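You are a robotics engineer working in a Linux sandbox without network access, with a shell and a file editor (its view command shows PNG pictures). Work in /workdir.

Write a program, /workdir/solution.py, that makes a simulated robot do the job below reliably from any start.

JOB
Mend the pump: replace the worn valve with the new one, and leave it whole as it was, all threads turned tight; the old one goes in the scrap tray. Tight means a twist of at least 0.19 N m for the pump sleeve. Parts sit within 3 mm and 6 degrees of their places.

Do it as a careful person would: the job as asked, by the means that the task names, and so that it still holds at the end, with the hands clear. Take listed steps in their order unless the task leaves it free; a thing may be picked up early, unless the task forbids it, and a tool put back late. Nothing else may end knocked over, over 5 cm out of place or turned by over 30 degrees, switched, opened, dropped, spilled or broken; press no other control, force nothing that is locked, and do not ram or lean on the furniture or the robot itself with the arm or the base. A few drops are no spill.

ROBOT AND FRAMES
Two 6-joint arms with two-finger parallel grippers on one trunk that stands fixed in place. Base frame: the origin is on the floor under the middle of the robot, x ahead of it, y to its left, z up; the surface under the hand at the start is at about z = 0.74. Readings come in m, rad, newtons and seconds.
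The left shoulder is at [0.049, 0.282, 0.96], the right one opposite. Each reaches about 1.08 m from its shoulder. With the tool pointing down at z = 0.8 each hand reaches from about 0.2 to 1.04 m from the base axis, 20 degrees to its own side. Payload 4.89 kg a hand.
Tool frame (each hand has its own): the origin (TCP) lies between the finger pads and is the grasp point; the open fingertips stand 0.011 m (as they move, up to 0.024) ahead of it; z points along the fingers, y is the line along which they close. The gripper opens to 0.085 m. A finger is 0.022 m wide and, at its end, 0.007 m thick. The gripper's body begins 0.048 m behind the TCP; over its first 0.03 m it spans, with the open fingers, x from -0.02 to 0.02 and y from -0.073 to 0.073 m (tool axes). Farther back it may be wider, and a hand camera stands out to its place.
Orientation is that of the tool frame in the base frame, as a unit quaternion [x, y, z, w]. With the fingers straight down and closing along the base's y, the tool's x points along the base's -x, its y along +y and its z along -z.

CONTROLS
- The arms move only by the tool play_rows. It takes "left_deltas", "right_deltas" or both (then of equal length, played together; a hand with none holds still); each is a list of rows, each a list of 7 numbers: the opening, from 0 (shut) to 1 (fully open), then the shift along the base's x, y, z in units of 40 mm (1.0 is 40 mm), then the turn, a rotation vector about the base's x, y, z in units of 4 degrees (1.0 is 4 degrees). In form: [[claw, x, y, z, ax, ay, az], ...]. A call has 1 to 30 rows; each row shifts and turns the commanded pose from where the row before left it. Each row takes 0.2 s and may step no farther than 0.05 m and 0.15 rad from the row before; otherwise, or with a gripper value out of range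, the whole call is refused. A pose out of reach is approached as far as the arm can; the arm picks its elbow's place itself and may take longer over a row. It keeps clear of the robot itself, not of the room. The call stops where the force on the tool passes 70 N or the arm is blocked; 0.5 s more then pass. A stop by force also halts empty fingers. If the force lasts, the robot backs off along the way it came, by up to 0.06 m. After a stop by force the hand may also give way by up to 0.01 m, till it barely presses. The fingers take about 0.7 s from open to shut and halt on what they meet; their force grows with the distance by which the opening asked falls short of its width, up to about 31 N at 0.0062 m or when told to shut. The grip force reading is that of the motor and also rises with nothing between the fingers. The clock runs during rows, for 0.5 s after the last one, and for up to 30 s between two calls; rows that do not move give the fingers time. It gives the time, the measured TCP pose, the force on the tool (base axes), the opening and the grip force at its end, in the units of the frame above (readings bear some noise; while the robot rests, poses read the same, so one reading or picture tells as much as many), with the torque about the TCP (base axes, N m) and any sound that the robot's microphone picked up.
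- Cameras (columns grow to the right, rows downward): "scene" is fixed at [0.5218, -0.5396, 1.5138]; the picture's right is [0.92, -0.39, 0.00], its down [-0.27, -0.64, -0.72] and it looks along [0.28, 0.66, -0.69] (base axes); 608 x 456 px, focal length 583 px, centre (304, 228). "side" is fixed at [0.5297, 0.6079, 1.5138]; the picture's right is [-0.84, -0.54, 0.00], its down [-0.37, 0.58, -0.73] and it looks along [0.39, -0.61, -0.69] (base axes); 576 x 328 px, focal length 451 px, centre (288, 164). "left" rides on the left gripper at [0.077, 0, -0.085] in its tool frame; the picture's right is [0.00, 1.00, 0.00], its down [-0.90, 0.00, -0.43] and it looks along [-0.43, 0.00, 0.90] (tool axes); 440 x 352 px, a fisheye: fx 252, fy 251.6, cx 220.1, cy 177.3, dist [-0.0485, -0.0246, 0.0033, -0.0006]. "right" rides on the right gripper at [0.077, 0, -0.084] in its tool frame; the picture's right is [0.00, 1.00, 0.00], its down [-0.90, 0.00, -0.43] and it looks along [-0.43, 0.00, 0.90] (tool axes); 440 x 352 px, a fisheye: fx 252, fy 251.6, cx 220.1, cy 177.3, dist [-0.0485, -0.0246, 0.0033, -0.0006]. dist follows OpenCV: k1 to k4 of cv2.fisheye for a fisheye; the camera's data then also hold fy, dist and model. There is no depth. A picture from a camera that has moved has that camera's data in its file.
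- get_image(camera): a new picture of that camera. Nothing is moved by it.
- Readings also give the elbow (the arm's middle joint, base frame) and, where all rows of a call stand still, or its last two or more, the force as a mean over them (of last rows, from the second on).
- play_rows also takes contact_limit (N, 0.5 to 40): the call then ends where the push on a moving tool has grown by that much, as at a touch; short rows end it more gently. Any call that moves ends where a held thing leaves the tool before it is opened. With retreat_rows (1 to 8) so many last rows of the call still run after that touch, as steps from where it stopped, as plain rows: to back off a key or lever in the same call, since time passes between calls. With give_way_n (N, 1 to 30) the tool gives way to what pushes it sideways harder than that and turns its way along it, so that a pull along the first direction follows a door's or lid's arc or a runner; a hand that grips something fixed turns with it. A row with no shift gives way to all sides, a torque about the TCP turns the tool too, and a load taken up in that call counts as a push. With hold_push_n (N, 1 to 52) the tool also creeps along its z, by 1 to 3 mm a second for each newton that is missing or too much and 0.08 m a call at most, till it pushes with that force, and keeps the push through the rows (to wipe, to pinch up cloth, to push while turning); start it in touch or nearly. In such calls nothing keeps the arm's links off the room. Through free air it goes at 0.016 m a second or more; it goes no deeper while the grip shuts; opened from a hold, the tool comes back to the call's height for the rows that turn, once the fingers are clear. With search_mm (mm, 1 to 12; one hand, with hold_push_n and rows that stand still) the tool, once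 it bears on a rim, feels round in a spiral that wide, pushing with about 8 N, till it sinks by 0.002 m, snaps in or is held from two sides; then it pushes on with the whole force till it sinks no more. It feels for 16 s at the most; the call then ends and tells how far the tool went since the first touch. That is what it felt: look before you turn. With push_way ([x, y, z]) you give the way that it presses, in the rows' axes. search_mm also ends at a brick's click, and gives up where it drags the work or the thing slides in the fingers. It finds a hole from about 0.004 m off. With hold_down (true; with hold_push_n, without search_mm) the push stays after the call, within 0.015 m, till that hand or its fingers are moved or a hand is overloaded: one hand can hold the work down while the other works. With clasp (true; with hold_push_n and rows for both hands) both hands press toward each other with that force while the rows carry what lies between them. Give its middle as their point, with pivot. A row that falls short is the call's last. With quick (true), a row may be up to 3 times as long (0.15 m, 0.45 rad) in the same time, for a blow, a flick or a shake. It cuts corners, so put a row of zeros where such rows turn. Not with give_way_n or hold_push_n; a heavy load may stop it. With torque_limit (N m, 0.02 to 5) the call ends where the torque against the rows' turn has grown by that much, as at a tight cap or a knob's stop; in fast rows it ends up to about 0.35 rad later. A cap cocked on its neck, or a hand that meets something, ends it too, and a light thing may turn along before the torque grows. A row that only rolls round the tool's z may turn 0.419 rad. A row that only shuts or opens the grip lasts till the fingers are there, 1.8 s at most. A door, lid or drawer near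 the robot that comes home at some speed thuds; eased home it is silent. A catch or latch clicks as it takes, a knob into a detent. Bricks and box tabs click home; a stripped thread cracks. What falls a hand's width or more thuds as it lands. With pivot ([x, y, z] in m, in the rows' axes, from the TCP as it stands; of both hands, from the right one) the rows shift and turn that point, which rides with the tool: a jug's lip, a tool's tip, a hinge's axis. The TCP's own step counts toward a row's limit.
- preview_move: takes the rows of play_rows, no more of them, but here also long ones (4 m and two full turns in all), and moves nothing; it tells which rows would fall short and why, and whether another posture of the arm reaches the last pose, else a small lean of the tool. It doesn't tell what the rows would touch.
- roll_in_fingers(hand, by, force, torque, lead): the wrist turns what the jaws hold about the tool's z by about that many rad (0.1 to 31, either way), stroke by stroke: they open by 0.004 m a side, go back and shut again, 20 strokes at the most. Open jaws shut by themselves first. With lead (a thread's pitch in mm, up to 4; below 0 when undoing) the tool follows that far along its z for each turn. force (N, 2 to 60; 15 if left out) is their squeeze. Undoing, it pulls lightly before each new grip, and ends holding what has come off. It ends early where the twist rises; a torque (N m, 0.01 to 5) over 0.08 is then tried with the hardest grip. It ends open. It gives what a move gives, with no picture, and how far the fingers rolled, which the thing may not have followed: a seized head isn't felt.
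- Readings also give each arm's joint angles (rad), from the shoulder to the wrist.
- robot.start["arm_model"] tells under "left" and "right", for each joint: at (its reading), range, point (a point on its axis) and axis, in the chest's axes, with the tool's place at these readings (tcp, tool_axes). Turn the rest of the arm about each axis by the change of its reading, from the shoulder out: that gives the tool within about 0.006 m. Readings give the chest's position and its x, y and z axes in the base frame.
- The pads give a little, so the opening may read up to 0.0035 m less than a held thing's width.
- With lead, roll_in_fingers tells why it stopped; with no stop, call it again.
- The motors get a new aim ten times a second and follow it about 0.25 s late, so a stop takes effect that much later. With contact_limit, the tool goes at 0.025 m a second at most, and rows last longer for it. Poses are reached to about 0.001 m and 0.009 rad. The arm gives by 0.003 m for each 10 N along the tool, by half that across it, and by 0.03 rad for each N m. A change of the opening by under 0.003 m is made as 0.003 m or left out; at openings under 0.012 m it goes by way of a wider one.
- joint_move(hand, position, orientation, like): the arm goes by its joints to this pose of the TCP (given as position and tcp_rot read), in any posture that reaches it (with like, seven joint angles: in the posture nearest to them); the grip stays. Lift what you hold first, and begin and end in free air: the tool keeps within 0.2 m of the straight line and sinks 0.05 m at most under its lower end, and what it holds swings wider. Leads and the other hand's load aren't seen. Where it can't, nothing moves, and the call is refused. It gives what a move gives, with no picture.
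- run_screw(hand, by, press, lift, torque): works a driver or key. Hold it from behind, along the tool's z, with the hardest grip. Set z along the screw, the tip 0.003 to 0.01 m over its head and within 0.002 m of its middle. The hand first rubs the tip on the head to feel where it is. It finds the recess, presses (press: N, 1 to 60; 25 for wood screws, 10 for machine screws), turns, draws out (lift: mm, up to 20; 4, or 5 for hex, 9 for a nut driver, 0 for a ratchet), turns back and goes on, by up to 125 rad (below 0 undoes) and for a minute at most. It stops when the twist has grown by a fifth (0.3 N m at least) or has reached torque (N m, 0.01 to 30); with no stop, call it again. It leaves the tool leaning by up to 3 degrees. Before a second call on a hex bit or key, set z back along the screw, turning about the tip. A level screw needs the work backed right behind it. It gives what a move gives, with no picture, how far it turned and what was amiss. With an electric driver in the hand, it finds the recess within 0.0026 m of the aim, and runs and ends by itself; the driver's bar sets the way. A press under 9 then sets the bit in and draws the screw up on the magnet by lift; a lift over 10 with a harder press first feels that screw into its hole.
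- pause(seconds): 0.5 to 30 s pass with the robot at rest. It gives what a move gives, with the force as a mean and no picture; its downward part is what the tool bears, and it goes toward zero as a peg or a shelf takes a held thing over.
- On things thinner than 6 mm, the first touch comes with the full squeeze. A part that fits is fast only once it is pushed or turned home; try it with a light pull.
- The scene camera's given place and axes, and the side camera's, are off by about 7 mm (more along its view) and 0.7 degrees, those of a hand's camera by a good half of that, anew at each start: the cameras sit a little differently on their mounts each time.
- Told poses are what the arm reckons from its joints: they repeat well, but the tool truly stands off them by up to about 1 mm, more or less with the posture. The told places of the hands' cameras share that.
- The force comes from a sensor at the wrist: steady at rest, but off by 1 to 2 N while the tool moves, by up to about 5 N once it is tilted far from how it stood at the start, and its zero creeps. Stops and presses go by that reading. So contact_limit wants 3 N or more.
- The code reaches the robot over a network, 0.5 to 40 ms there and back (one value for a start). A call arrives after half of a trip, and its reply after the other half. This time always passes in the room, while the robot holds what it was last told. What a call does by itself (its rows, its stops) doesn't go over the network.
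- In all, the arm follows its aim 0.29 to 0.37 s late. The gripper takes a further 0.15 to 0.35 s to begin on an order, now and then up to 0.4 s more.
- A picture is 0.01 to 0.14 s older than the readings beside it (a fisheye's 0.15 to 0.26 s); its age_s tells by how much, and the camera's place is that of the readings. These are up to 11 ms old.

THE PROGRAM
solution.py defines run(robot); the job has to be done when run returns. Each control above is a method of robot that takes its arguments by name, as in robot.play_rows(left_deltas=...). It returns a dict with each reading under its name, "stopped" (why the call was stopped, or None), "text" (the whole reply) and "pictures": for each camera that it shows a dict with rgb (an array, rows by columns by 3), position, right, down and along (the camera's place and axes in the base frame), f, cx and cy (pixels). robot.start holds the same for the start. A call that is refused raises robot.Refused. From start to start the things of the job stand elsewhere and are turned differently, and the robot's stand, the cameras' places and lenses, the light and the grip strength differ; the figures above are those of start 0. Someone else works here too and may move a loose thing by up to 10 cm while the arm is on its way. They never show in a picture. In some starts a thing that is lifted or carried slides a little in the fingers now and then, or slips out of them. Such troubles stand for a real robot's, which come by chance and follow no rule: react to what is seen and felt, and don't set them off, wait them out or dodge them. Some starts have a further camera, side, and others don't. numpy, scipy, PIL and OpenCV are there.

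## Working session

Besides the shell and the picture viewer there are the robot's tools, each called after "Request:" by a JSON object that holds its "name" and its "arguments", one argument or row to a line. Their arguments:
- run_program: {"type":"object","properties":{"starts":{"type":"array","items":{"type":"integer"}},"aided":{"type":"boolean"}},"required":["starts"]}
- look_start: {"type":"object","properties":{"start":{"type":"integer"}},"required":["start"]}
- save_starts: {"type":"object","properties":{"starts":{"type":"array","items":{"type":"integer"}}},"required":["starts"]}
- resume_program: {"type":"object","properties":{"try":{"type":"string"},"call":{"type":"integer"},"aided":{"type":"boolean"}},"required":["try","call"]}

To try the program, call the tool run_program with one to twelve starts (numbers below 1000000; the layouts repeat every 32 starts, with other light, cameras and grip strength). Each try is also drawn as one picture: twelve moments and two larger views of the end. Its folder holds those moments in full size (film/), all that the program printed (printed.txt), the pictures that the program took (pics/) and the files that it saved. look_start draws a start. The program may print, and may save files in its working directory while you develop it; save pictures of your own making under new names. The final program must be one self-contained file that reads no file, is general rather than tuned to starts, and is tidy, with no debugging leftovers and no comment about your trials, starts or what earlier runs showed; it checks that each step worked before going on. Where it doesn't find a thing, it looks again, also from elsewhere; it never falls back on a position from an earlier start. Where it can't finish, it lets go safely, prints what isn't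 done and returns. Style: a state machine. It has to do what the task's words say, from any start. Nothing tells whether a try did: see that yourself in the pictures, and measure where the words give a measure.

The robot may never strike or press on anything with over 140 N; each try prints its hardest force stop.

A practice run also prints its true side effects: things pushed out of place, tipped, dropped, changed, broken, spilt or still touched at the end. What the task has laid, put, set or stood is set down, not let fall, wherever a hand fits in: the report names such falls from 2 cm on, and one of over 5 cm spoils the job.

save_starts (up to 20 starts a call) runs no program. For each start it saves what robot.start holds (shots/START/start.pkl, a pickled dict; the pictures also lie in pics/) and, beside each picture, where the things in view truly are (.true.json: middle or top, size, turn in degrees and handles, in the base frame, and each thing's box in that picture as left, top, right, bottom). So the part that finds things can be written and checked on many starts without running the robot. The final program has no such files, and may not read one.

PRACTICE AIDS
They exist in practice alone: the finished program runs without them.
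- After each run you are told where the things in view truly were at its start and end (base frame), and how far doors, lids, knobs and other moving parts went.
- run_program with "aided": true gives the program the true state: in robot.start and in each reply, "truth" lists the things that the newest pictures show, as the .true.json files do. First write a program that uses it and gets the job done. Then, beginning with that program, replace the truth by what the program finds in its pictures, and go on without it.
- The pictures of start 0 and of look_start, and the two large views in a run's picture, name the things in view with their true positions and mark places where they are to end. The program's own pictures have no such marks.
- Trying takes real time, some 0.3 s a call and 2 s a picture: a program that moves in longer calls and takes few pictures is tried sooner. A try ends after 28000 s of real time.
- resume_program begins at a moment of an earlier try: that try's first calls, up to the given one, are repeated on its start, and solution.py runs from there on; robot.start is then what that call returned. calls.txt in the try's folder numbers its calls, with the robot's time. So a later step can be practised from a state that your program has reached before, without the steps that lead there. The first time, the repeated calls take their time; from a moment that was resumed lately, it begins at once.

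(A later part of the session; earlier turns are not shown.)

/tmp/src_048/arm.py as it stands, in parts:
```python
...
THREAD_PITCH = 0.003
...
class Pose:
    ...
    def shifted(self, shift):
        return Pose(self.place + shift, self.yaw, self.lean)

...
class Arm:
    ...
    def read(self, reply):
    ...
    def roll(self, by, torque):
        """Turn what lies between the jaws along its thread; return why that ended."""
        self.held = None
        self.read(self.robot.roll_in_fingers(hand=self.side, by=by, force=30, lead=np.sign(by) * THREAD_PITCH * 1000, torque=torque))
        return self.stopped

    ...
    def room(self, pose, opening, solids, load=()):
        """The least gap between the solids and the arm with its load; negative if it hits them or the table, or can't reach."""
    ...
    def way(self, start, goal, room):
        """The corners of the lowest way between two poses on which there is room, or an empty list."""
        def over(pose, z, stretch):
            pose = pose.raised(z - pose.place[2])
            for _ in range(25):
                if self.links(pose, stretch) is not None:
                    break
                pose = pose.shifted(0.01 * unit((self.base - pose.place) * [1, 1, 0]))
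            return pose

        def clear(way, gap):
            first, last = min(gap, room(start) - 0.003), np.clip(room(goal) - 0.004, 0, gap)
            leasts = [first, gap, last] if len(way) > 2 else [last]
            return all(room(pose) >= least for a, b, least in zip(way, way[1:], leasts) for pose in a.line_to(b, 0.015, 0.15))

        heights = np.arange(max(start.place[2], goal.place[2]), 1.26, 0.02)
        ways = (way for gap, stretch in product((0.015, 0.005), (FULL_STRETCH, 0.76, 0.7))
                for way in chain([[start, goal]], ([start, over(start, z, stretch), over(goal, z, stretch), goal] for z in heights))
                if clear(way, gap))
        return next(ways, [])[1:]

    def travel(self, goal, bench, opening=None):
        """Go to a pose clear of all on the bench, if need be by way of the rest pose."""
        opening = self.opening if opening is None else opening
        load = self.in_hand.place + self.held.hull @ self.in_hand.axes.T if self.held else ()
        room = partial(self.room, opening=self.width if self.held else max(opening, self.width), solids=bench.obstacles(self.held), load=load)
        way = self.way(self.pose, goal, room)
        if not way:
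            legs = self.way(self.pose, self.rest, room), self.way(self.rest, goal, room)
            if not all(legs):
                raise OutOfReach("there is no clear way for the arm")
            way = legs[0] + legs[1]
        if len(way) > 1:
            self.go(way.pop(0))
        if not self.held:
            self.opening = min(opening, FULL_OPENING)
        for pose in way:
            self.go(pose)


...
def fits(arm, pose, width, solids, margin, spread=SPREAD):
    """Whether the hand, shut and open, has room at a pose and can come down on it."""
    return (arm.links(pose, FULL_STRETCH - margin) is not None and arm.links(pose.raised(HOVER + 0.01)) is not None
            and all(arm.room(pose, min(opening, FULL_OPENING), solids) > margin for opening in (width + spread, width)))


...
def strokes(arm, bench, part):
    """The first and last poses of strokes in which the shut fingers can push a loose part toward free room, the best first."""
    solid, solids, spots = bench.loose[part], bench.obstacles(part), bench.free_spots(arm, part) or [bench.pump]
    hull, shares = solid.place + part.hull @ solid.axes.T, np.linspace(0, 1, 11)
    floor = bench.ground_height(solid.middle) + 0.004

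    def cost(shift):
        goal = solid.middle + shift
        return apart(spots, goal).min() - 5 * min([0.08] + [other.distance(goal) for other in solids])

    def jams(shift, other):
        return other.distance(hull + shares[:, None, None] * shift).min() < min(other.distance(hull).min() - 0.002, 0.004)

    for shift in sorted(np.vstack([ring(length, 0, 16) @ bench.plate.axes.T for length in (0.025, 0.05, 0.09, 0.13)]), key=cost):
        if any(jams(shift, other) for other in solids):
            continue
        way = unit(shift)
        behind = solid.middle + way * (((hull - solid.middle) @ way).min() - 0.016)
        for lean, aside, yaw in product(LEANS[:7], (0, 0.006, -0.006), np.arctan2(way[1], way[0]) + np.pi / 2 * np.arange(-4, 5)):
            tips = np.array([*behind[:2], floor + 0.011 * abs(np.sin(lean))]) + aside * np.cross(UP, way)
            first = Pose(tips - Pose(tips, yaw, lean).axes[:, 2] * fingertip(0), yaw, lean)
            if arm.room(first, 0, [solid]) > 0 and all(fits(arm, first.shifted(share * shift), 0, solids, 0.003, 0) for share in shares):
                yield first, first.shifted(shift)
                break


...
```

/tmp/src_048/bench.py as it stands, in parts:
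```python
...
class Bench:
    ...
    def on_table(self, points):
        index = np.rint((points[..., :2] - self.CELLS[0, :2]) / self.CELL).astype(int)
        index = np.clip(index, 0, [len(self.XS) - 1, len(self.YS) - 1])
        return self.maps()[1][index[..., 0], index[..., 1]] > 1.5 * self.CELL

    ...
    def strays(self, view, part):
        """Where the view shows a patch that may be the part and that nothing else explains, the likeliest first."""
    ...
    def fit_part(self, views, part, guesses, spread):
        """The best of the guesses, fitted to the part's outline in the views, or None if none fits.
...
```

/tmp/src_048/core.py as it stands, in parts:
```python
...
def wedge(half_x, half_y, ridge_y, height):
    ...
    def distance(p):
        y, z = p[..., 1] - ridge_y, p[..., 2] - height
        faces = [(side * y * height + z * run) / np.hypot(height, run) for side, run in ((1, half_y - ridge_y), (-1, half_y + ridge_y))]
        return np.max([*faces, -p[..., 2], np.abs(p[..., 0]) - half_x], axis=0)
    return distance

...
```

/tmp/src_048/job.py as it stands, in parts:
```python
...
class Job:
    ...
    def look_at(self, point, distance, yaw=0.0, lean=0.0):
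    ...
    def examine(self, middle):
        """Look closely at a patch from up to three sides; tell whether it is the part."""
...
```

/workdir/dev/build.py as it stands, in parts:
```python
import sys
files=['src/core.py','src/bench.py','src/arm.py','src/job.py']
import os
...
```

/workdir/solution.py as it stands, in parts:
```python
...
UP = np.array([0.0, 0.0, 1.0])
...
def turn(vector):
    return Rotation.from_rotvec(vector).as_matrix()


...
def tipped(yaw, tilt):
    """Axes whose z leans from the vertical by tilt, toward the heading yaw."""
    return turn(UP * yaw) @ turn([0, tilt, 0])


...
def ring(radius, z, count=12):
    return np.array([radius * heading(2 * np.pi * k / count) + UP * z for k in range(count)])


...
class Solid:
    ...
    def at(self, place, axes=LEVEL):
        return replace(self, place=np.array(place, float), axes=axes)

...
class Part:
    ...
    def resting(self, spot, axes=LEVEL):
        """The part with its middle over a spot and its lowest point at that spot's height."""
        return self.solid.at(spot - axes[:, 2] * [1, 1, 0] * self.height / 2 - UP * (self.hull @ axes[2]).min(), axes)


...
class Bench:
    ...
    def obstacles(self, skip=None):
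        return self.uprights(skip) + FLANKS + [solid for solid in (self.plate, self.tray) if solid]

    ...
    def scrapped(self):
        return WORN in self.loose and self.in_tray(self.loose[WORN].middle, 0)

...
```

```bash
cd /workdir && sed -n 1,250p src/job.py
```

```text
# ------------------------------------------------------------------ the job

ASSEMBLY = [NEW, GUIDE, BELLOWS, PLUNGER, SLEEVE]
THREAD_LENGTH = 0.006
TIGHTENING_TWIST, PROOF_TWIST = 0.5, 0.3
MOST_TRIES = 10


def rank(part):
    """How many parts go into the pump before this one."""
    return 0 if part is WORN else ASSEMBLY.index(part)


class Job:
    """The state machine. Each state is a method that returns the next one."""

    def __init__(self, robot):
        self.robot, self.bench = robot, Bench()
        self.arms = [Arm(robot, side) for side in ("left", "right")]
        self.arm = self.main_arm = None
        self.part = self.goal = self.next_stop = None
        self.views, self.last_seen, self.parked_yaw = [], {}, {}
        self.tries, self.attempt = Counter(), 0
        self.sound = 0          # how many of the parts in the pump, from the lowest up, are right and felt to be seated
        self.proud = 0.0        # how far the topmost one stands over its seat
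        self.misses, self.misfits, self.tight = Counter(), Counter(), False
        self.trouble = None

    def run(self):
        state = self.survey
        while state:
            key = state.__name__, self.part, self.goal
            self.tries[key] += 1
            self.attempt = self.tries[key] - 1
            if self.attempt >= MOST_TRIES and state != self.choose:
                self.trouble = self.trouble or f"the step '{state.__name__}' kept failing"
                state = self.give_up
            try:
                state = state()
            except (Setback, self.robot.Refused) as trouble:
                self.trouble, state = str(trouble), self.recover

    @property
    def variation(self):
        """A turn of the hand that is new at each try of a step, to either side in turn."""
        return 0.6 * ((self.attempt + 1) // 2) * (-1) ** self.attempt

    # ---- looking

    def survey(self):
        """Find the pump, the tray and the leaflet, from new places at each try."""
        lookouts = [(0, 0, 0), (0.2, -0.12, 0), (0.15, 0, 0.7), (0.2, -0.1, -0.7)]
        ahead, aside, yaw = lookouts[self.attempt % len(lookouts)]
        for arm in self.arms:
            lookout = Pose(arm.rest.place + [ahead, aside * arm.sign, 0], yaw * arm.sign, arm.rest.lean)
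            if self.bench.pump is None:
                arm.go(arm.pose.raised(lookout.place[2] - arm.place[2]))
                arm.go(lookout)
            else:
                arm.travel(lookout, self.bench)
        views = [arm.look() for arm in self.arms] + [View(self.robot.get_image(camera="scene")["pictures"]["scene"])]
        for view in views:
            self.bench.note_bare(view)
        self.views += views
        self.bench.find_furniture(self.views)
        if self.bench.pump is None or not self.bench.tray or (not self.bench.leaflet and self.attempt < 2):
            return self.survey
        self.arms.sort(key=lambda arm: apart(arm.base, self.bench.pump))
        self.main_arm = self.arms[0]
        return self.measure

    def measure(self):
        """Look at the pump from several sides, for its axis and for the camera's own error."""
        bench = self.bench
        self.use(self.main_arm)
        knob = UP * (KNOB_FOOT + KNOB.height)
        views = [self.look_at(bench.pump + knob, 0.25, self.variation)]
        poses = bench.pump * [1, 1, 0] + grid(*[np.arange(-0.06, 0.061, 0.006)] * 2, [0])
        body = best_pose(views, BODY, PUMP_LOOKS, poses, 0.006, 0, 2.8)
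        if not body:
            return self.survey
        bench.pump = body.place
        views += [self.look_at(bench.pump + knob, 0.15, yaw + self.variation, lean)
                  for yaw, lean in ((1.6, 0), (0, -0.3), (-1.6, 0), (0, 0))]
        if not bench.measure_pump(views, self.arm):
            return self.measure
        bench.find_furniture(self.views + views, keep_pump=True)
        self.last_seen[NEW] = bench.pump
        return self.choose

    def use(self, arm):
        """Work with this arm, the other one out of the way."""
        for other in self.arms:
            if other is not arm and apart(other.place, other.rest.place) > 0.03:
                other.travel(other.rest, self.bench)
        self.arm = arm

    def viewpoint(self, arm, point, distance, yaw, lean):
        """The clear pose, nearest to this yaw and lean, that has a point in the middle of the hand's picture."""
        choices = sorted(((y, l) for y in YAWS for l in LEANS), key=lambda c: abs(c[0] - yaw) + 2 * abs(c[1] - lean))
        solids = self.bench.obstacles()
        for choice in choices:
            pose = Pose(point, *choice)
            pose = pose.shifted(-pose.axes @ (CAMERA_PLACE + distance * CAMERA_WAY))
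            if pose.place[2] > TABLE_Z + 0.1 and arm.room(pose, FULL_OPENING, solids) > 0.02:
                return pose
        return None

    def look_at(self, point, distance, yaw=0.0, lean=0.0):
        for arm in [self.arm] if self.arm.held else self.arms:
            for farther in (0, 0.06, 0.15):
                pose = self.viewpoint(arm, point, distance + farther, yaw, lean)
                if pose:
                    with suppress(OutOfReach):
                        self.use(arm)
                        arm.travel(pose, self.bench, None if arm.held else FULL_OPENING)
                        return self.look()
        raise OutOfReach("no hand can look at that place")

    def look(self):
        """A picture from the working hand; other parts that it shows to have gone are forgotten."""
        view = self.arm.look()
        self.bench.note_bare(view)
        for part in self.bench.gone(view):
            if part is not self.part:
                self.forget(part)
        return view

    def forget(self, part):
        self.last_seen[part] = self.bench.loose.pop(part).middle

    def search(self):
        """Find a part that isn't where it should be: near there, then in the pump's mouth, then all over the table."""
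        part, bench = self.part, self.bench
        centre = np.array([*self.last_seen[part][:2], TABLE_Z])
        places = [(centre, 0.0), (centre, 1.6), (centre, -1.6)]
        if self.misses[part]:
            places = [(point, 0.0) for radius in (0.25, 0.5) for point in centre + ring(radius, 0, 6) if bench.on_table(point)] + places
        for point, yaw in places:
            with suppress(OutOfReach):
                if any(self.examine(middle) for middle in bench.strays(self.look_at(point, 0.34, yaw + self.variation), part)[:2]):
                    self.misses[part] = 0
                    return self.choose
        self.misses[part] += 1
        if self.misses[part] > 2:
            self.trouble = f"the {part.name} wasn't found"
            return self.give_up
        return self.grope if rank(part) == len(bench.stack) else self.search

    def examine(self, middle):
        """Look closely at a patch from up to three sides; tell whether it is the part."""
        bench, views = self.bench, []
        for yaw in (1.3, 0.0, -1.3):
            with suppress(OutOfReach):
                views.append(self.look_at(middle, 0.19, yaw + self.variation))
                middle = next((patch for patch in bench.strays(views[-1], self.part) if apart(patch, middle) < 0.05), middle)
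                if any(bench.identify([view, views[-1]], self.part, middle) for view in views[:-1]):
                    return True
        return False

    def grope(self):
        """Shut the fingers over the pump's mouth from several sides, which rights a part that leans in it."""
        bench, part = self.bench, self.part
        self.use(self.main_arm)
        arm, place = self.arm, bench.seated(part).place + UP * (part.grip + fingertip(part.width) - BITE)
        for pose in (Pose(place, yaw) for yaw in (1.2, 0.4, -0.4, -1.2)):
            if fits(arm, pose, part.width, bench.obstacles(), 0, FULL_OPENING):
                arm.travel(pose.raised(HOVER), bench, FULL_OPENING)
                if arm.move(pose, 0.025, contact_limit=TOUCH):
                    arm.set_opening(0)
                    arm.set_opening(FULL_OPENING)
                arm.go(pose.raised(HOVER))
        bench.stack.append(part)
        return self.check_seat

    # ---- deciding

    def choose(self):
        """Work out from the bench's model what comes next."""
        bench = self.bench
        self.trouble = None
        for part in [WORN] + ASSEMBLY:
            if part not in bench.stack and part not in bench.loose:
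                self.part, self.goal = part, None
                return self.search
        for part, solid in bench.loose.items():
            if not (bench.scrapped() if part is WORN else solid.standing):
                self.part, self.goal = part, "tray" if part is WORN else "aside"
                return self.pick_up
        if len(bench.stack) > self.sound:
            self.part = bench.stack[-1]
            self.goal = "tray" if self.part is WORN else "aside"
            return self.take_off
        if len(bench.stack) < len(ASSEMBLY):
            self.part, self.goal = ASSEMBLY[len(bench.stack)], "pump"
            return self.pick_up
        self.part, self.goal = SLEEVE, None
        return self.inspect if self.tight else self.tighten

    def destination(self, arm, in_hand, width, goal):
        """The hand's pose for leaving the part at a goal, or None if this hold doesn't allow it.

        Once the part is in the hand, less room will do than was asked for in planning.
        """
        bench, part = self.bench, self.part
        release = partial(release_pose, arm, bench, part, in_hand, width, (ROOMY, SNUG, 0.0) if arm.held else (ROOMY, SNUG))
        if goal == "pump":
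            return release([bench.seated(part).place]) if arm is self.main_arm else None
        if goal == "tray":
            inward = unit((arm.base - bench.tray.place) * [1, 1, 0])
            spots = [bench.tray.place + UP * TRAY_FLOOR + near * inward for near in ((0, 0.01, 0.02) if arm.held else (0,))]
        else:
            spots = bench.free_spots(self.main_arm, part)
        if goal == "on its side":
            return release([spot + UP * 0.003 * bool(arm.held) for spot in spots], part.lying_tilt, (0.0, 0.25))
        return release(spots, 0.0, (0.0, 0.17, 0.33))

    def plan(self, solid, leans=LEANS, yaw=0.0):
        """Choose an arm, and return a grip and an opening, that bring the part to its goal or at least nearer to it."""
        part = self.part
        goals = [self.goal] + ["aside"] * (self.goal != "aside") + ["on its side"] * (not solid.standing)
        for goal, arm in product(goals, self.arms):
            tried = set()
            for grip, opening in grips(arm, self.bench, part, solid, leans, yaw):
                in_hand = solid.at((solid.place - grip.place) @ grip.axes, grip.axes.T @ solid.axes)
                pitch = round(np.arctan2(in_hand.axis[0], in_hand.axis[2]), 2)
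                if pitch not in tried and self.destination(arm, in_hand, part.hold(solid)[1], goal):
                    self.use(arm)
                    self.next_stop = goal
                    return grip, opening
                tried.add(pitch)
        return None, None

    # ---- taking

    def take_off(self):
        """Lift the topmost part out of the pump, unscrewing it first if it is the sleeve on its thread."""
        bench, part = self.bench, self.part
        solid = part.solid.at(bench.seated(part).place + UP * self.proud)
        grip, opening = self.plan(solid, [0.0] if part is SLEEVE else LEANS, self.variation)
        if not grip:
            raise OutOfReach(f"no grip on the {part.name} is in reach")
        arm = self.arm
        arm.travel(grip.raised(HOVER), bench, opening)
        self.look()
        if not arm.move(grip, 0.025, contact_limit=2 * TOUCH) or not arm.take(part, solid):
            arm.withdraw()
            return self.check_seat
```

```bash
cd /workdir && sed -n 250,490p src/job.py
```

```text
            return self.check_seat
        if part is SLEEVE and not (self.proud and arm.move(arm.pose.raised(THREAD_LENGTH), 0.01, contact_limit=2 * TOUCH)):
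            self.unscrew(grip, solid)
        self.proud = 0.0
        bench.stack.pop()
        self.last_seen[part] = bench.pump
        foot = (arm.place + arm.axes @ arm.in_hand.place)[2]
        lifted = Pose(np.array([*grip.place[:2], arm.place[2] + bench.stack_top() + 0.018 - foot]), arm.pose.yaw, grip.lean)
        arm.go(lifted, 0.05)
        return self.set_down

    def unscrew(self, grip, solid):
        arm = self.arm
        self.tight = False
        if not any("come off" in arm.roll(-20, 1.0) for _ in range(2)) or abs(arm.width - SLEEVE.width) > 0.003:
            raise Setback("the sleeve didn't come off its thread")
        arm.opening = 0.0
        arm.note_hold(SLEEVE, solid.at(arm.place + UP * (solid.place - grip.place)))

    def pick_up(self):
        """Take a loose part, looking on the way down and before the grip, since it may get moved.

        Where a search has just found it unmoved, a poor view from the grip doesn't stop the hand again.
        """
        bench, part = self.bench, self.part
        solid = bench.loose[part]
        unmoved = apart(solid.middle, self.last_seen[part]) < 0.006
        grip, opening = self.plan(solid, LEANS, self.parked_yaw.get(part, 0.0) + self.variation)
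        if not grip:
            return self.nudge
        arm = self.arm
        arm.travel(grip.raised(HOVER), bench, opening)
        for height, slack in ((HOVER, 0.006), (0, 0.003)):
            if not height and not arm.move(grip, 0.025, contact_limit=2 * TOUCH):
                self.forget(part)
                raise Setback(f"the hand met something on its way to the {part.name}")
            view = self.look()
            if not bench.track(view, part, slack) and (not unmoved or part in bench.gone(view)):
                self.forget(part)
                raise Setback(f"the {part.name} isn't where it was")
            grip, solid = grip.shifted((bench.loose[part].middle - solid.middle) * [1, 1, 0]), bench.loose[part]
        self.forget(part)
        if not arm.take(part, solid):
            raise Setback(f"the fingers missed the {part.name}")
        arm.go(arm.pose.raised(0.03), 0.05)
        return self.put_in if self.next_stop == "pump" else self.set_down

    def nudge(self):
        """Push a part that can't be gripped where it is toward free room."""
        bench, part = self.bench, self.part
        choices = list(islice(((arm, *stroke) for arm in self.arms for stroke in strokes(arm, bench, part)), 3))
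        if not choices:
            self.forget(part)
            raise OutOfReach(f"the {part.name} is out of reach")
        unmoved = apart(bench.loose[part].middle, self.last_seen[part]) < 0.01
        arm, first, last = choices[self.attempt % len(choices) if unmoved else 0]
        self.use(arm)
        arm.travel(first.raised(HOVER), bench, 0.0)
        arm.set_opening(0)
        self.forget(part)
        if arm.move(first, 0.025, contact_limit=TOUCH):
            arm.move(last, 0.02, contact_limit=2 * TOUCH)
        arm.go(arm.pose.raised(HOVER), 0.05)
        return self.choose

    # ---- leaving

    def set_down(self):
        """Set the held part on the table or in the tray, by feel, and see that it stays there."""
        bench, part, arm = self.bench, self.part, self.arm
        for self.next_stop in (self.next_stop, "aside", "on its side"):
            if pose := self.destination(arm, arm.in_hand, arm.held_width, self.next_stop):
                break
        else:
            raise Setback(f"there is no place for the {part.name}")
        spot = pose.place + pose.axes @ arm.in_hand.middle
        bench.avoid.append(spot)        # unless the part does come to rest there
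        arm.travel(pose.raised(HOVER), bench)
        if self.next_stop == "tray" and not self.tray_waits(pose):
            return self.set_down
        arm.go(pose.raised(0.025))
        touch = arm.feel_down(pose, 0.01)
        most_slide = part.height - part.grip + BITE
        if touch is None or touch > most_slide + 0.004 * self.attempt:
            raise Setback(f"the {part.name} didn't meet the ground where it should")
        bench.avoid.pop()
        bench.loose[part] = part.resting(np.array([*spot[:2], bench.ground_height(spot)]))
        self.parked_yaw[part] = pose.yaw
        arm.withdraw()
        if self.next_stop == "on its side" or not bench.track(self.look(), part):
            self.forget(part)
        return self.choose

    def tray_waits(self, pose):
        """Look for the tray from over it; tell whether the held part would still land well inside."""
        bench, arm = self.bench, self.arm
        if not bench.find_tray(self.look()):
            if not bench.find_tray(self.look_at(bench.tray.place, 0.3)):
                raise Setback("the tray isn't to be seen")
            arm.travel(pose.raised(HOVER), bench)
        return bench.in_tray(pose.place + pose.axes @ arm.in_hand.middle, 0.02)

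    def put_in(self):
        """Lower the held part into the pump until it bears on its seat."""
        bench, part, arm = self.bench, self.part, self.arm
        pose = self.destination(arm, arm.in_hand, arm.held_width, "pump")
        if not pose:
            raise Setback(f"the {part.name} can't be brought into the pump as it is held")
        entry = bench.stack_top() - bench.seated(part).place[2]
        if part is SLEEVE:
            pose, entry = pose.raised(THREAD_LENGTH), entry - THREAD_LENGTH
        arm.travel(pose.raised(entry + 0.02), bench)
        arm.go(pose.raised(entry + 0.006), 0.03)
        touch = arm.feel_down(pose)
        for _ in range(3):
            if touch is None or touch < 0.0015 or not arm.feel_round():
                break
            pose = pose.shifted((arm.place - pose.place) * [1, 1, 0])
            touch = arm.feel_down(pose)
        if touch is None or touch > 0.005:
            self.note_misfit()
            arm.go(pose.raised(entry + 0.02), 0.03)
            raise Setback(f"the {part.name} doesn't go into the pump")
        bench.stack.append(part)
        if part is SLEEVE:
            return self.screw_on
        arm.withdraw()
        return self.check_seat

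    def screw_on(self):
        """Turn the sleeve down its thread, then prove with the wrist's sensor that it is tight."""
        arm = self.arm
        if any("twist" in arm.roll(20, TIGHTENING_TWIST) for _ in range(2)):
            self.tight = arm.wring(TIGHTENING_TWIST) > PROOF_TWIST
        arm.withdraw()
        return self.check_seat

    # ---- checking

    def check_seat(self):
        """Feel for the top of the part that should be topmost in the pump."""
        bench, part = self.bench, self.part
        self.use(self.main_arm)
        arm, top = self.arm, bench.seated(part).place + UP * (part.height + fingertip(part.rim))
        yaw = next((yaw for yaw in YAWS if arm.room(Pose(top + UP * 0.03, yaw), part.rim, bench.obstacles()) > 0.005), 0.0)
        pose = Pose(top, yaw)
        arm.travel(pose.raised(np.clip(arm.place[2] - top[2], 0.035, 0.09)), bench, part.rim)
        arm.set_opening(part.rim)
        touch = arm.feel_down(pose, 0.008)
        arm.go(pose.raised(HOVER + (touch or 0)))
        self.proud = touch if touch and touch > 0.002 else 0.0
        if touch is None or (part is SLEEVE and touch < -0.002):    # the plunger's flange lies just under the sleeve's top
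            self.note_absent()
        elif self.proud:
            self.note_misfit()
        elif bench.stack == ASSEMBLY[:self.sound + 1]:
            self.sound += 1
        return self.choose

    def note_absent(self):
        self.last_seen[self.bench.stack.pop()] = self.bench.pump
        self.sound = min(self.sound, len(self.bench.stack))

    def note_misfit(self):
        """The part doesn't seat. Every second time, the one below it is doubted too."""
        self.misfits[self.part] += 1
        self.sound = np.clip(rank(self.part) - (self.misfits[self.part] % 2 == 0), 0, self.sound)

    def tighten(self):
        """Bring the hand round the sleeve again, which sits in its place but isn't proven tight."""
        bench = self.bench
        self.use(self.main_arm)
        grip, opening = next(grips(self.arm, bench, SLEEVE, bench.seated(SLEEVE), [0.0]), (None, None))
        if not grip:
            raise Setback("the sleeve is out of reach")
        self.arm.travel(grip.raised(HOVER), bench, opening)
        if not self.arm.move(grip, 0.025, contact_limit=2 * TOUCH):
            raise Setback("the hand met something on its way to the sleeve")
        if not self.arm.take(SLEEVE, bench.seated(SLEEVE)):
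            self.note_absent()
            self.arm.withdraw()
            return self.choose
        return self.screw_on

    def inspect(self):
        """See that the worn valve still lies in the tray, then take the hands away."""
        bench = self.bench
        self.part = WORN
        view = self.look_at(bench.tray.place, 0.22)
        bench.find_tray(view)
        if not bench.track(view, WORN) or not bench.scrapped():
            self.forget(WORN)
            return self.choose
        self.use(None)
        print("The pump is mended: the new valve is in, the sleeve is tight and the worn valve lies in the tray.")
        return None

    # ---- setbacks

    def recover(self):
        """Get the hand clear, with what it may still hold set aside, and think again."""
        bench, part, arm = self.bench, self.part, self.arm
        if bench.spout is None:
            return self.survey
        arm.wait()
        if arm.held:
            arm.go(arm.pose.raised(0.03), 0.05)
            self.next_stop = "aside"
            return self.set_down
        dropped = arm.opening == 0 and part not in bench.stack and part not in bench.loose
        arm.withdraw()
        if dropped:
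            self.last_seen[part] = arm.place
            if apart(arm.place, bench.pump) < 0.07 and rank(part) == len(bench.stack):
                bench.stack.append(part)
                return self.check_seat
        return self.choose

    def give_up(self):
        """Let go safely, take the hands away and tell what is left undone."""
        try:
            if self.arm and self.arm.held:
                self.arm.move(self.arm.pose.raised(TABLE_Z - self.arm.place[2]), 0.02, contact_limit=TOUCH)
                self.arm.withdraw()
            self.use(None)
        except (Setback, self.robot.Refused):
            pass
        missing = [part.name for part in ASSEMBLY if part not in self.bench.stack]
        undone = ["the worn valve isn't in the tray"] * (not self.bench.scrapped()) + [f"the {name} isn't in the pump" for name in missing]
        undone += ["the sleeve isn't proven tight"] * (not self.tight)
        print(f"Stopped, because {self.trouble}. Not done: {'; '.join(undone) or 'the last look'}.")
        return None


def run(robot):
    Job(robot).run()
```

```bash
cd /workdir && cp solution.py /tmp/sol_before.py && awk 'length>130{print FILENAME": "FNR": "length}' src/*.py && python3 - <<'EOF'
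def rep(f,a,b,n=1):
    s=open(f).read()
    assert s.count(a)==n,(f,a,s.count(a))
    open(f,'w').write(s.replace(a,b))
s=open('src/job.py').read()
s=s.replace("self.sound = 0          #","self.verified = 0       #").replace("self.sound","self.verified")
open('src/job.py','w').write(s)
s=open('dev/resume.py').read().replace(".sound",".verified"); open('dev/resume.py','w').write(s)
rep('src/core.py','''        faces = [(side * y * height + z * run) / np.hypot(height, run) for side, run in ((1, half_y - ridge_y), (-1, half_y + ridge_y))]
''','''        faces = [(side * y * height + z * run) / np.hypot(height, run)
                 for side, run in ((1, half_y - ridge_y), (-1, half_y + ridge_y))]
''')
rep('src/arm.py','''        self.read(self.robot.roll_in_fingers(hand=self.side, by=by, force=30, lead=np.sign(by) * THREAD_PITCH * 1000, torque=torque))
''','''        self.read(self.robot.roll_in_fingers(hand=self.side, by=by, force=30, torque=torque,
                                             lead=np.sign(by) * THREAD_PITCH * 1000))
''')
rep('src/arm.py','''                for way in chain([[start, goal]], ([start, over(start, z, stretch), over(goal, z, stretch), goal] for z in heights))
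''','''                for way in chain([[start, goal]],
                                 ([start, over(start, z, stretch), over(goal, z, stretch), goal] for z in heights))
''')
rep('src/arm.py','''        room = partial(self.room, opening=self.width if self.held else max(opening, self.width), solids=bench.obstacles(self.held), load=load)
''','''        room = partial(self.room, opening=self.width if self.held else max(opening, self.width),
                       solids=bench.obstacles(self.held), load=load)
''')
rep('src/arm.py','''            if arm.room(first, 0, [solid]) > 0 and all(fits(arm, first.shifted(share * shift), 0, solids, 0.003, 0) for share in shares):
''','''            if (arm.room(first, 0, [solid]) > 0
                    and all(fits(arm, first.shifted(share * shift), 0, solids, 0.003, 0) for share in shares)):
''')
rep('src/job.py','''        undone = ["the worn valve isn't in the tray"] * (not self.bench.scrapped()) + [f"the {name} isn't in the pump" for name in missing]
''','''        undone = ["the worn valve isn't in the tray"] * (not self.bench.scrapped())
        undone += [f"the {name} isn't in the pump" for name in missing]
''')
EOF
awk 'length>130{print FILENAME": "FNR": "$0}' src/*.py
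```

```text
src/arm.py: 148: 133
src/arm.py: 216: 132
src/arm.py: 224: 142
src/arm.py: 302: 137
src/bench.py: 100: 131
src/bench.py: 187: 131
src/core.py: 77: 136
src/job.py: 140: 136
src/job.py: 143: 131
src/job.py: 478: 139
src/bench.py: 100:             return knob.at(knob.place + [*x[6:8], 0]), plate.at(pump + [*x[6:8], 0] + [*x[8:10], 0], plate.axes @ turn(UP * x[10]))
src/bench.py: 187:         solid = self.fit_part(views, part, [part.resting(spot, tipped(*posture)) for posture in postures], [0.01, 0.005, 0.4, 0.1])
src/job.py: 140:             places = [(point, 0.0) for radius in (0.25, 0.5) for point in centre + ring(radius, 0, 6) if bench.on_table(point)] + places
src/job.py: 143:                 if any(self.examine(middle) for middle in bench.strays(self.look_at(point, 0.34, yaw + self.variation), part)[:2]):
```

```bash
cd /workdir && python3 - <<'EOF'
def rep(f,a,b,n=1):
    s=open(f).read()
    assert s.count(a)==n,(f,a,s.count(a))
    open(f,'w').write(s.replace(a,b))
rep('src/bench.py','''            return knob.at(knob.place + [*x[6:8], 0]), plate.at(pump + [*x[6:8], 0] + [*x[8:10], 0], plate.axes @ turn(UP * x[10]))
''','''            return (knob.at(knob.place + [*x[6:8], 0]),
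                    plate.at(pump + [*x[6:8], 0] + [*x[8:10], 0], plate.axes @ turn(UP * x[10])))
''')
rep('src/bench.py','''        solid = self.fit_part(views, part, [part.resting(spot, tipped(*posture)) for posture in postures], [0.01, 0.005, 0.4, 0.1])
''','''        guesses = [part.resting(spot, tipped(*posture)) for posture in postures]
        solid = self.fit_part(views, part, guesses, [0.01, 0.005, 0.4, 0.1])
''')
rep('src/job.py','''            places = [(point, 0.0) for radius in (0.25, 0.5) for point in centre + ring(radius, 0, 6) if bench.on_table(point)] + places
''','''            around = [point for radius in (0.25, 0.5) for point in centre + ring(radius, 0, 6) if bench.on_table(point)]
            places = [(point, 0.0) for point in around] + places
''')
rep('src/job.py','''                if any(self.examine(middle) for middle in bench.strays(self.look_at(point, 0.34, yaw + self.variation), part)[:2]):
''','''                view = self.look_at(point, 0.34, yaw + self.variation)
                if any(self.examine(middle) for middle in bench.strays(view, part)[:2]):
''')
EOF
awk 'length>130{print FILENAME": "FNR": "$0}' src/*.py; python3 dev/build.py && python3 -m py_compile solution.py && diff /tmp/sol_before.py solution.py; grep -n "open(\|truth\|pickle\|import os\|print(" solution.py; md5sum solution.py; rm -rf /tmp/src_049; cp -r src /tmp/src_049
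```

```text
77c77,78
<         faces = [(side * y * height + z * run) / np.hypot(height, run) for side, run in ((1, half_y - ridge_y), (-1, half_y + ridge_y))]
---
>         faces = [(side * y * height + z * run) / np.hypot(height, run)
>                  for side, run in ((1, half_y - ridge_y), (-1, half_y + ridge_y))]
491c492,493
<             return knob.at(knob.place + [*x[6:8], 0]), plate.at(pump + [*x[6:8], 0] + [*x[8:10], 0], plate.axes @ turn(UP * x[10]))
---
>             return (knob.at(knob.place + [*x[6:8], 0]),
>                     plate.at(pump + [*x[6:8], 0] + [*x[8:10], 0], plate.axes @ turn(UP * x[10])))
578c580,581
<         solid = self.fit_part(views, part, [part.resting(spot, tipped(*posture)) for posture in postures], [0.01, 0.005, 0.4, 0.1])
---
>         guesses = [part.resting(spot, tipped(*posture)) for posture in postures]
>         solid = self.fit_part(views, part, guesses, [0.01, 0.005, 0.4, 0.1])
749c752,753
<         self.read(self.robot.roll_in_fingers(hand=self.side, by=by, force=30, lead=np.sign(by) * THREAD_PITCH * 1000, torque=torque))
---
>         self.read(self.robot.roll_in_fingers(hand=self.side, by=by, force=30, torque=torque,
>                                              lead=np.sign(by) * THREAD_PITCH * 1000))
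817c821,822
<                 for way in chain([[start, goal]], ([start, over(start, z, stretch), over(goal, z, stretch), goal] for z in heights))
---
>                 for way in chain([[start, goal]],
>                                  ([start, over(start, z, stretch), over(goal, z, stretch), goal] for z in heights))
825c830,831
<         room = partial(self.room, opening=self.width if self.held else max(opening, self.width), solids=bench.obstacles(self.held), load=load)
---
>         room = partial(self.room, opening=self.width if self.held else max(opening, self.width),
>                        solids=bench.obstacles(self.held), load=load)
903c909,910
<             if arm.room(first, 0, [solid]) > 0 and all(fits(arm, first.shifted(share * shift), 0, solids, 0.003, 0) for share in shares):
---
>             if (arm.room(first, 0, [solid]) > 0
>                     and all(fits(arm, first.shifted(share * shift), 0, solids, 0.003, 0) for share in shares)):
951c958
<         self.sound = 0          # how many of the parts in the pump, from the lowest up, are right and felt to be seated
---
>         self.verified = 0       # how many of the parts in the pump, from the lowest up, are right and felt to be seated
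1065c1072,1073
<             places = [(point, 0.0) for radius in (0.25, 0.5) for point in centre + ring(radius, 0, 6) if bench.on_table(point)] + places
---
>             around = [point for radius in (0.25, 0.5) for point in centre + ring(radius, 0, 6) if bench.on_table(point)]
>             places = [(point, 0.0) for point in around] + places
1068c1076,1077
<                 if any(self.examine(middle) for middle in bench.strays(self.look_at(point, 0.34, yaw + self.variation), part)[:2]):
---
>                 view = self.look_at(point, 0.34, yaw + self.variation)
>                 if any(self.examine(middle) for middle in bench.strays(view, part)[:2]):
1117c1126
<         if len(bench.stack) > self.sound:
---
>         if len(bench.stack) > self.verified:
1330,1331c1339,1340
<         elif bench.stack == ASSEMBLY[:self.sound + 1]:
<             self.sound += 1
---
>         elif bench.stack == ASSEMBLY[:self.verified + 1]:
>             self.verified += 1
1336c1345
<         self.sound = min(self.sound, len(self.bench.stack))
---
>         self.verified = min(self.verified, len(self.bench.stack))
1341c1350
<         self.sound = np.clip(rank(self.part) - (self.misfits[self.part] % 2 == 0), 0, self.sound)
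---
>         self.verified = np.clip(rank(self.part) - (self.misfits[self.part] % 2 == 0), 0, self.verified)
1403c1412,1413
<         undone = ["the worn valve isn't in the tray"] * (not self.bench.scrapped()) + [f"the {name} isn't in the pump" for name in missing]
---
>         undone = ["the worn valve isn't in the tray"] * (not self.bench.scrapped())
>         undone += [f"the {name} isn't in the pump" for name in missing]
1378:        print("The pump is mended: the new valve is in, the sleeve is tight and the worn valve lies in the tray.")
1415:        print(f"Stopped, because {self.trouble}. Not done: {'; '.join(undone) or 'the last look'}.")
14b216f20c42d6da690978031233a00f  solution.py
```

Request:
{"name": "run_program", "arguments": {
  "starts": [2016,2017,2018,2019,2020,2021,2022,2023,2024,2025,2026,2027],
  "aided": false
}}

```text
start 2016: the program ran to its end; ended at 568 s after 310 calls; force stops 0; side effects: none; picture: runs/049_start2016/film.png
truly, at the start (base frame, m): new valve middle [0.954, 0.072, 0.757], turned 80.0 degrees; pump plunger middle [0.79, 0.1, 0.875], turned -90.0 degrees; pump sleeve middle [0.79, 0.1, 0.842], turned -90.0 degrees; scrap tray top [0.724, -0.129, 0.744], turned -38.0 degrees; scrap tray middle [0.724, -0.129, 0.751], turned -38.0 degrees
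truly, at the end (base frame, m): new valve middle [0.79, 0.1, 0.828], turned 139.0 degrees; pump plunger middle [0.789, 0.1, 0.875], turned -76.0 degrees; pump sleeve middle [0.79, 0.1, 0.842], turned -92.0 degrees; worn valve middle [0.728, -0.131, 0.761], turned -91.0 degrees; scrap tray top [0.724, -0.129, 0.744], turned -38.0 degrees
The pump is mended: the new valve is in, the sleeve is tight and the worn valve lies in the tray.

start 2017: the program ran to its end; ended at 497 s after 269 calls; force stops 0; side effects: none; picture: runs/049_start2017/film.png
truly, at the start (base frame, m): new valve middle [0.905, 0.194, 0.757], turned -59.0 degrees; pump plunger middle [0.79, 0.2, 0.875], turned -90.0 degrees; pump sleeve middle [0.79, 0.2, 0.842], turned -90.0 degrees; scrap tray top [0.716, -0.038, 0.744], turned -73.0 degrees
truly, at the end (base frame, m): new valve middle [0.789, 0.2, 0.828], turned -58.0 degrees; pump plunger middle [0.789, 0.2, 0.875], turned -90.0 degrees; pump sleeve middle [0.79, 0.2, 0.842], turned -91.0 degrees; worn valve middle [0.713, -0.041, 0.761], turned -91.0 degrees; scrap tray top [0.716, -0.038, 0.744], turned -73.0 degrees
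The pump is mended: the new valve is in, the sleeve is tight and the worn valve lies in the tray.

start 2018: the program ran to its end; ended at 532 s after 273 calls; force stops 0; side effects: none; picture: runs/049_start2018/film.png
truly, at the start (base frame, m): new valve middle [0.894, 0.008, 0.757], turned -131.0 degrees; pump plunger middle [0.79, 0.1, 0.875], turned -90.0 degrees; pump sleeve middle [0.79, 0.1, 0.842], turned -90.0 degrees; scrap tray top [0.708, -0.167, 0.744], turned -151.0 degrees; scrap tray middle [0.708, -0.167, 0.751], turned -151.0 degrees
truly, at the end (base frame, m): new valve middle [0.79, 0.1, 0.828], turned -130.0 degrees; pump plunger middle [0.79, 0.1, 0.875], turned -90.0 degrees; pump sleeve middle [0.79, 0.1, 0.842], turned -92.0 degrees; worn valve middle [0.707, -0.16, 0.761], turned -90.0 degrees; scrap tray top [0.708, -0.167, 0.744], turned -151.0 degrees
The pump is mended: the new valve is in, the sleeve is tight and the worn valve lies in the tray.

start 2019: the program ran to its end; ended at 499 s after 268 calls; force stops 0; side effects: none; picture: runs/049_start2019/film.png
truly, at the start (base frame, m): new valve middle [0.868, 0.222, 0.757], turned -117.0 degrees; pump plunger middle [0.74, 0.2, 0.875], turned -90.0 degrees; pump sleeve middle [0.74, 0.2, 0.842], turned -90.0 degrees; scrap tray top [0.792, -0.101, 0.744], turned 0.0 degrees
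truly, at the end (base frame, m): new valve middle [0.74, 0.201, 0.828], turned -117.0 degrees; pump plunger middle [0.74, 0.201, 0.875], turned -89.0 degrees; pump sleeve middle [0.74, 0.2, 0.842], turned -90.0 degrees; worn valve middle [0.794, -0.1, 0.761], turned -89.0 degrees; scrap tray top [0.792, -0.101, 0.744], turned 0.0 degrees
The pump is mended: the new valve is in, the sleeve is tight and the worn valve lies in the tray.

start 2020: the program ran to its end; ended at 491 s after 270 calls; force stops 0; side effects: none; picture: runs/049_start2020/film.png
truly, at the start (base frame, m): new valve middle [0.702, 0.113, 0.757], turned -23.0 degrees; pump plunger middle [0.74, 0.25, 0.875], turned -90.0 degrees; pump sleeve middle [0.74, 0.25, 0.842], turned -90.0 degrees; scrap tray top [0.826, 0.098, 0.744], turned -60.0 degrees
truly, at the end (base frame, m): new valve middle [0.74, 0.251, 0.828], turned -22.0 degrees; pump plunger middle [0.74, 0.251, 0.875], turned -91.0 degrees; pump sleeve middle [0.74, 0.25, 0.842], turned -91.0 degrees; worn valve middle [0.825, 0.096, 0.761], turned -90.0 degrees; scrap tray top [0.826, 0.098, 0.744], turned -60.0 degrees
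The pump is mended: the new valve is in, the sleeve is tight and the worn valve lies in the tray.

start 2021: the program ran to its end; ended at 521 s after 266 calls; force stops 0; side effects: none; picture: runs/049_start2021/film.png
truly, at the start (base frame, m): new valve middle [0.834, 0.038, 0.757], turned -4.0 degrees; pump plunger middle [0.89, 0.15, 0.875], turned -90.0 degrees; pump sleeve middle [0.89, 0.15, 0.842], turned -90.0 degrees; scrap tray top [0.861, -0.089, 0.744], turned -80.0 degrees; scrap tray middle [0.861, -0.089, 0.751], turned -80.0 degrees
truly, at the end (base frame, m): new valve middle [0.89, 0.15, 0.828], turned -5.0 degrees; pump plunger middle [0.89, 0.151, 0.875], turned -90.0 degrees; pump sleeve middle [0.89, 0.15, 0.842], turned -97.0 degrees; worn valve middle [0.863, -0.091, 0.761], turned -90.0 degrees; scrap tray top [0.861, -0.089, 0.744], turned -80.0 degrees
The pump is mended: the new valve is in, the sleeve is tight and the worn valve lies in the tray.

start 2022: the program ran to its end; ended at 511 s after 266 calls; force stops 0; side effects: none; picture: runs/049_start2022/film.png
truly, at the start (base frame, m): new valve middle [0.791, 0.147, 0.757], turned 50.0 degrees; pump plunger middle [0.84, 0.25, 0.875], turned -90.0 degrees; pump sleeve middle [0.84, 0.25, 0.842], turned -90.0 degrees; scrap tray top [0.823, 0.042, 0.744], turned -169.0 degrees; scrap tray middle [0.823, 0.042, 0.751], turned -169.0 degrees
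truly, at the end (base frame, m): pump plunger middle [0.84, 0.25, 0.875], turned -90.0 degrees; pump sleeve middle [0.84, 0.25, 0.842], turned -91.0 degrees; worn valve middle [0.825, 0.039, 0.761], turned -90.0 degrees; scrap tray top [0.823, 0.042, 0.744], turned -169.0 degrees
The pump is mended: the new valve is in, the sleeve is tight and the worn valve lies in the tray.

start 2023: the program ran to its end; ended at 523 s after 288 calls; force stops 0; side effects: none; picture: runs/049_start2023/film.png
truly, at the start (base frame, m): new valve middle [0.909, 0.036, 0.757], turned -31.0 degrees; pump plunger middle [0.79, 0.15, 0.875], turned -90.0 degrees; pump sleeve middle [0.79, 0.15, 0.842], turned -90.0 degrees; scrap tray top [0.79, -0.117, 0.744], turned -91.0 degrees; scrap tray middle [0.79, -0.117, 0.751], turned -91.0 degrees
truly, at the end (base frame, m): new valve middle [0.79, 0.149, 0.828], turned -7.0 degrees; pump plunger middle [0.79, 0.149, 0.875], turned -90.0 degrees; pump sleeve middle [0.79, 0.15, 0.842], turned -91.0 degrees; worn valve middle [0.796, -0.122, 0.761], turned -90.0 degrees; scrap tray top [0.79, -0.117, 0.744], turned -91.0 degrees
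The pump is mended: the new valve is in, the sleeve is tight and the worn valve lies in the tray.

start 2024: the program ran to its end; ended at 523 s after 268 calls; force stops 0; side effects: none; picture: runs/049_start2024/film.png
truly, at the start (base frame, m): new valve middle [0.735, 0.133, 0.757], turned -101.0 degrees; pump plunger middle [0.84, 0.2, 0.875], turned -90.0 degrees; pump sleeve middle [0.84, 0.2, 0.842], turned -90.0 degrees; scrap tray top [0.953, 0.043, 0.744], turned -80.0 degrees
truly, at the end (base frame, m): new valve middle [0.84, 0.2, 0.828], turned -102.0 degrees; pump plunger middle [0.839, 0.2, 0.875], turned -90.0 degrees; pump sleeve middle [0.84, 0.2, 0.842], turned -92.0 degrees; worn valve middle [0.95, 0.039, 0.761], turned -90.0 degrees; scrap tray top [0.953, 0.043, 0.744], turned -80.0 degrees
The pump is mended: the new valve is in, the sleeve is tight and the worn valve lies in the tray.

start 2025: the program ran to its end; ended at 517 s after 268 calls; force stops 0; side effects: none; picture: runs/049_start2025/film.png
truly, at the start (base frame, m): new valve middle [0.855, 0.181, 0.757], turned 104.0 degrees; pump plunger middle [0.74, 0.15, 0.875], turned -90.0 degrees; pump sleeve middle [0.74, 0.15, 0.842], turned -90.0 degrees; scrap tray top [0.787, -0.161, 0.744], turned -97.0 degrees
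truly, at the end (base frame, m): new valve middle [0.74, 0.15, 0.828], turned 104.0 degrees; pump plunger middle [0.74, 0.151, 0.875], turned -90.0 degrees; pump sleeve middle [0.74, 0.15, 0.842], turned -86.0 degrees; worn valve middle [0.79, -0.166, 0.761], turned -90.0 degrees; scrap tray top [0.788, -0.161, 0.744], turned -97.0 degrees
The pump is mended: the new valve is in, the sleeve is tight and the worn valve lies in the tray.

start 2026: the program ran to its end; ended at 509 s after 267 calls; force stops 0; side effects: none; picture: runs/049_start2026/film.png
truly, at the start (base frame, m): new valve middle [0.799, -0.006, 0.757], turned 128.0 degrees; pump plunger middle [0.89, 0.15, 0.875], turned -90.0 degrees; pump sleeve middle [0.89, 0.15, 0.842], turned -90.0 degrees; scrap tray top [0.93, -0.158, 0.744], turned -83.0 degrees
truly, at the end (base frame, m): new valve middle [0.89, 0.15, 0.828], turned 129.0 degrees; pump plunger middle [0.89, 0.15, 0.875], turned -90.0 degrees; pump sleeve middle [0.89, 0.15, 0.842], turned -87.0 degrees; worn valve middle [0.925, -0.16, 0.761], turned -105.0 degrees; scrap tray top [0.93, -0.158, 0.744], turned -83.0 degrees
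The pump is mended: the new valve is in, the sleeve is tight and the worn valve lies in the tray.

start 2027: the program ran to its end; ended at 554 s after 290 calls; force stops 0; side effects: none; picture: runs/049_start2027/film.png
truly, at the start (base frame, m): new valve middle [0.8, 0.074, 0.757], turned 164.0 degrees; pump plunger middle [0.69, 0.1, 0.875], turned -90.0 degrees; pump sleeve middle [0.69, 0.1, 0.842], turned -90.0 degrees; scrap tray top [0.613, -0.092, 0.744], turned 99.0 degrees; scrap tray middle [0.613, -0.092, 0.751], turned 99.0 degrees
truly, at the end (base frame, m): new valve middle [0.69, 0.1, 0.828], turned 164.0 degrees; pump plunger middle [0.689, 0.1, 0.875], turned -90.0 degrees; pump sleeve middle [0.69, 0.1, 0.842], turned -91.0 degrees; worn valve middle [0.612, -0.094, 0.761], turned -90.0 degrees; scrap tray top [0.613, -0.092, 0.744], turned 99.0 degrees
The pump is mended: the new valve is in, the sleeve is tight and the worn valve lies in the tray.
```

View /workdir/runs/049_start2016/film.png

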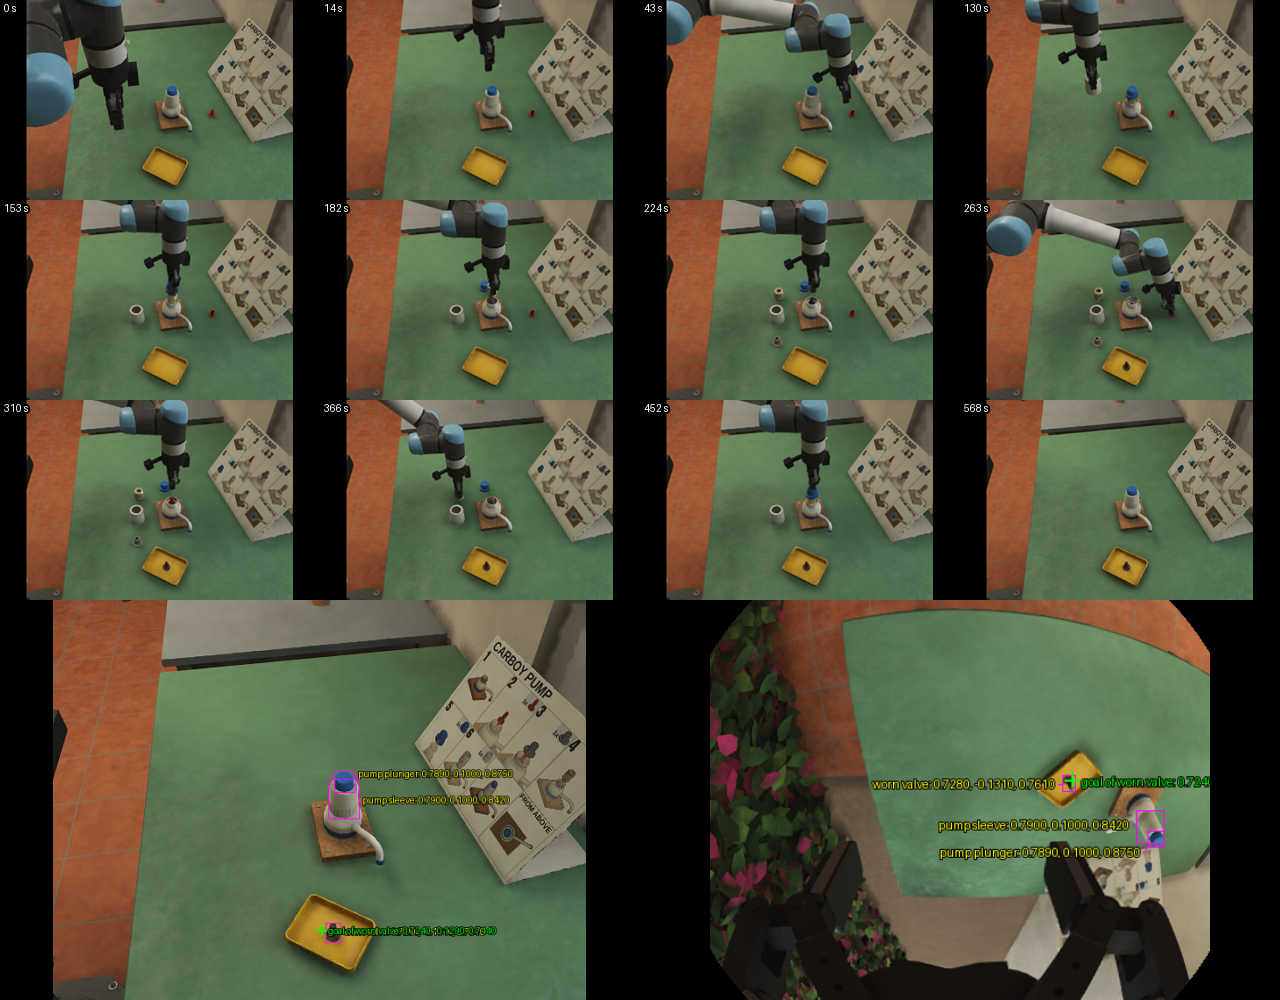

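```bash
cd /workdir; ls runs/049_start2016; head -c 1500 runs/049_start2016/calls.txt; echo; cat runs/049_start2016/printed.txt; for d in runs/049_*; do echo $d $(ls $d/pics | wc -l) $(grep -ci "left the tool\|leaves\|slip\|thud" $d/calls.txt); done
```

```text
calls.txt
film
film.png
pics
printed.txt
solution.py
1 1.6 s play_rows
2 3.3 s play_rows
3 4.3 s play_rows
4 6.4 s play_rows
5 7.5 s play_rows
6 7.5 s get_image
7 8.6 s play_rows
8 8.6 s get_image
9 8.6 s get_image
10 12.8 s play_rows
11 13.8 s play_rows
12 13.8 s get_image
13 17.6 s play_rows
14 18.6 s play_rows
15 18.6 s get_image
16 22.3 s play_rows
17 23.4 s play_rows
18 23.4 s get_image
19 27.2 s play_rows
20 28.3 s play_rows
21 28.3 s get_image
22 32.0 s play_rows
23 33.1 s play_rows
24 33.1 s get_image
25 36.9 s play_rows
26 38.0 s play_rows
27 38.0 s get_image
28 40.1 s play_rows
29 41.2 s play_rows
30 41.2 s get_image
31 42.6 s play_rows
32 43.7 s play_rows
33 43.7 s get_image
34 45.9 s play_rows
35 47.0 s play_rows
36 47.0 s get_image
37 50.2 s play_rows
38 52.4 s play_rows
39 53.3 s play_rows
40 120.9 s roll_in_fingers
41 123.3 s play_rows
42 124.3 s play_rows
43 129.5 s play_rows
44 131.4 s play_rows
45 132.5 s play_rows
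46 133.6 s play_rows
47 135.0 s play_rows
48 137.1 s play_rows
49 138.4 s play_rows
50 139.2 s play_rows
51 140.3 s play_rows
52 141.4 s play_rows
53 141.4 s get_image
54 143.7 s play_rows
55 144.7 s play_rows
56 144.7 s get_image
57 148.0 s play_rows
58 150.2 s play_rows
59 151.1 s play_rows
60 152.3 s play_rows
61 153.2 s play_rows
62 155.5 s play_rows
63 157.2 s play_rows
64 158.3 s play_rows
65 159.3 s play_rows
66 160.8 s play_rows
67 163.3 s play_rows
68 164.8 s play_rows
69 165.7 s play_rows
70 166.7 s play_rows
71 167.8 s play_rows
72 167.8 s get_image
73 169.6 s play_rows
74 171.1 s play_ro
The pump is mended: the new valve is in, the sleeve is tight and the worn valve lies in the tray.
runs/049_start2016 90 0
runs/049_start2017 76 0
runs/049_start2018 74 0
runs/049_start2019 76 0
runs/049_start2020 74 0
runs/049_start2021 74 0
runs/049_start2022 74 0
runs/049_start2023 84 0
runs/049_start2024 74 0
runs/049_start2025 76 0
runs/049_start2026 74 0
runs/049_start2027 86 0
```

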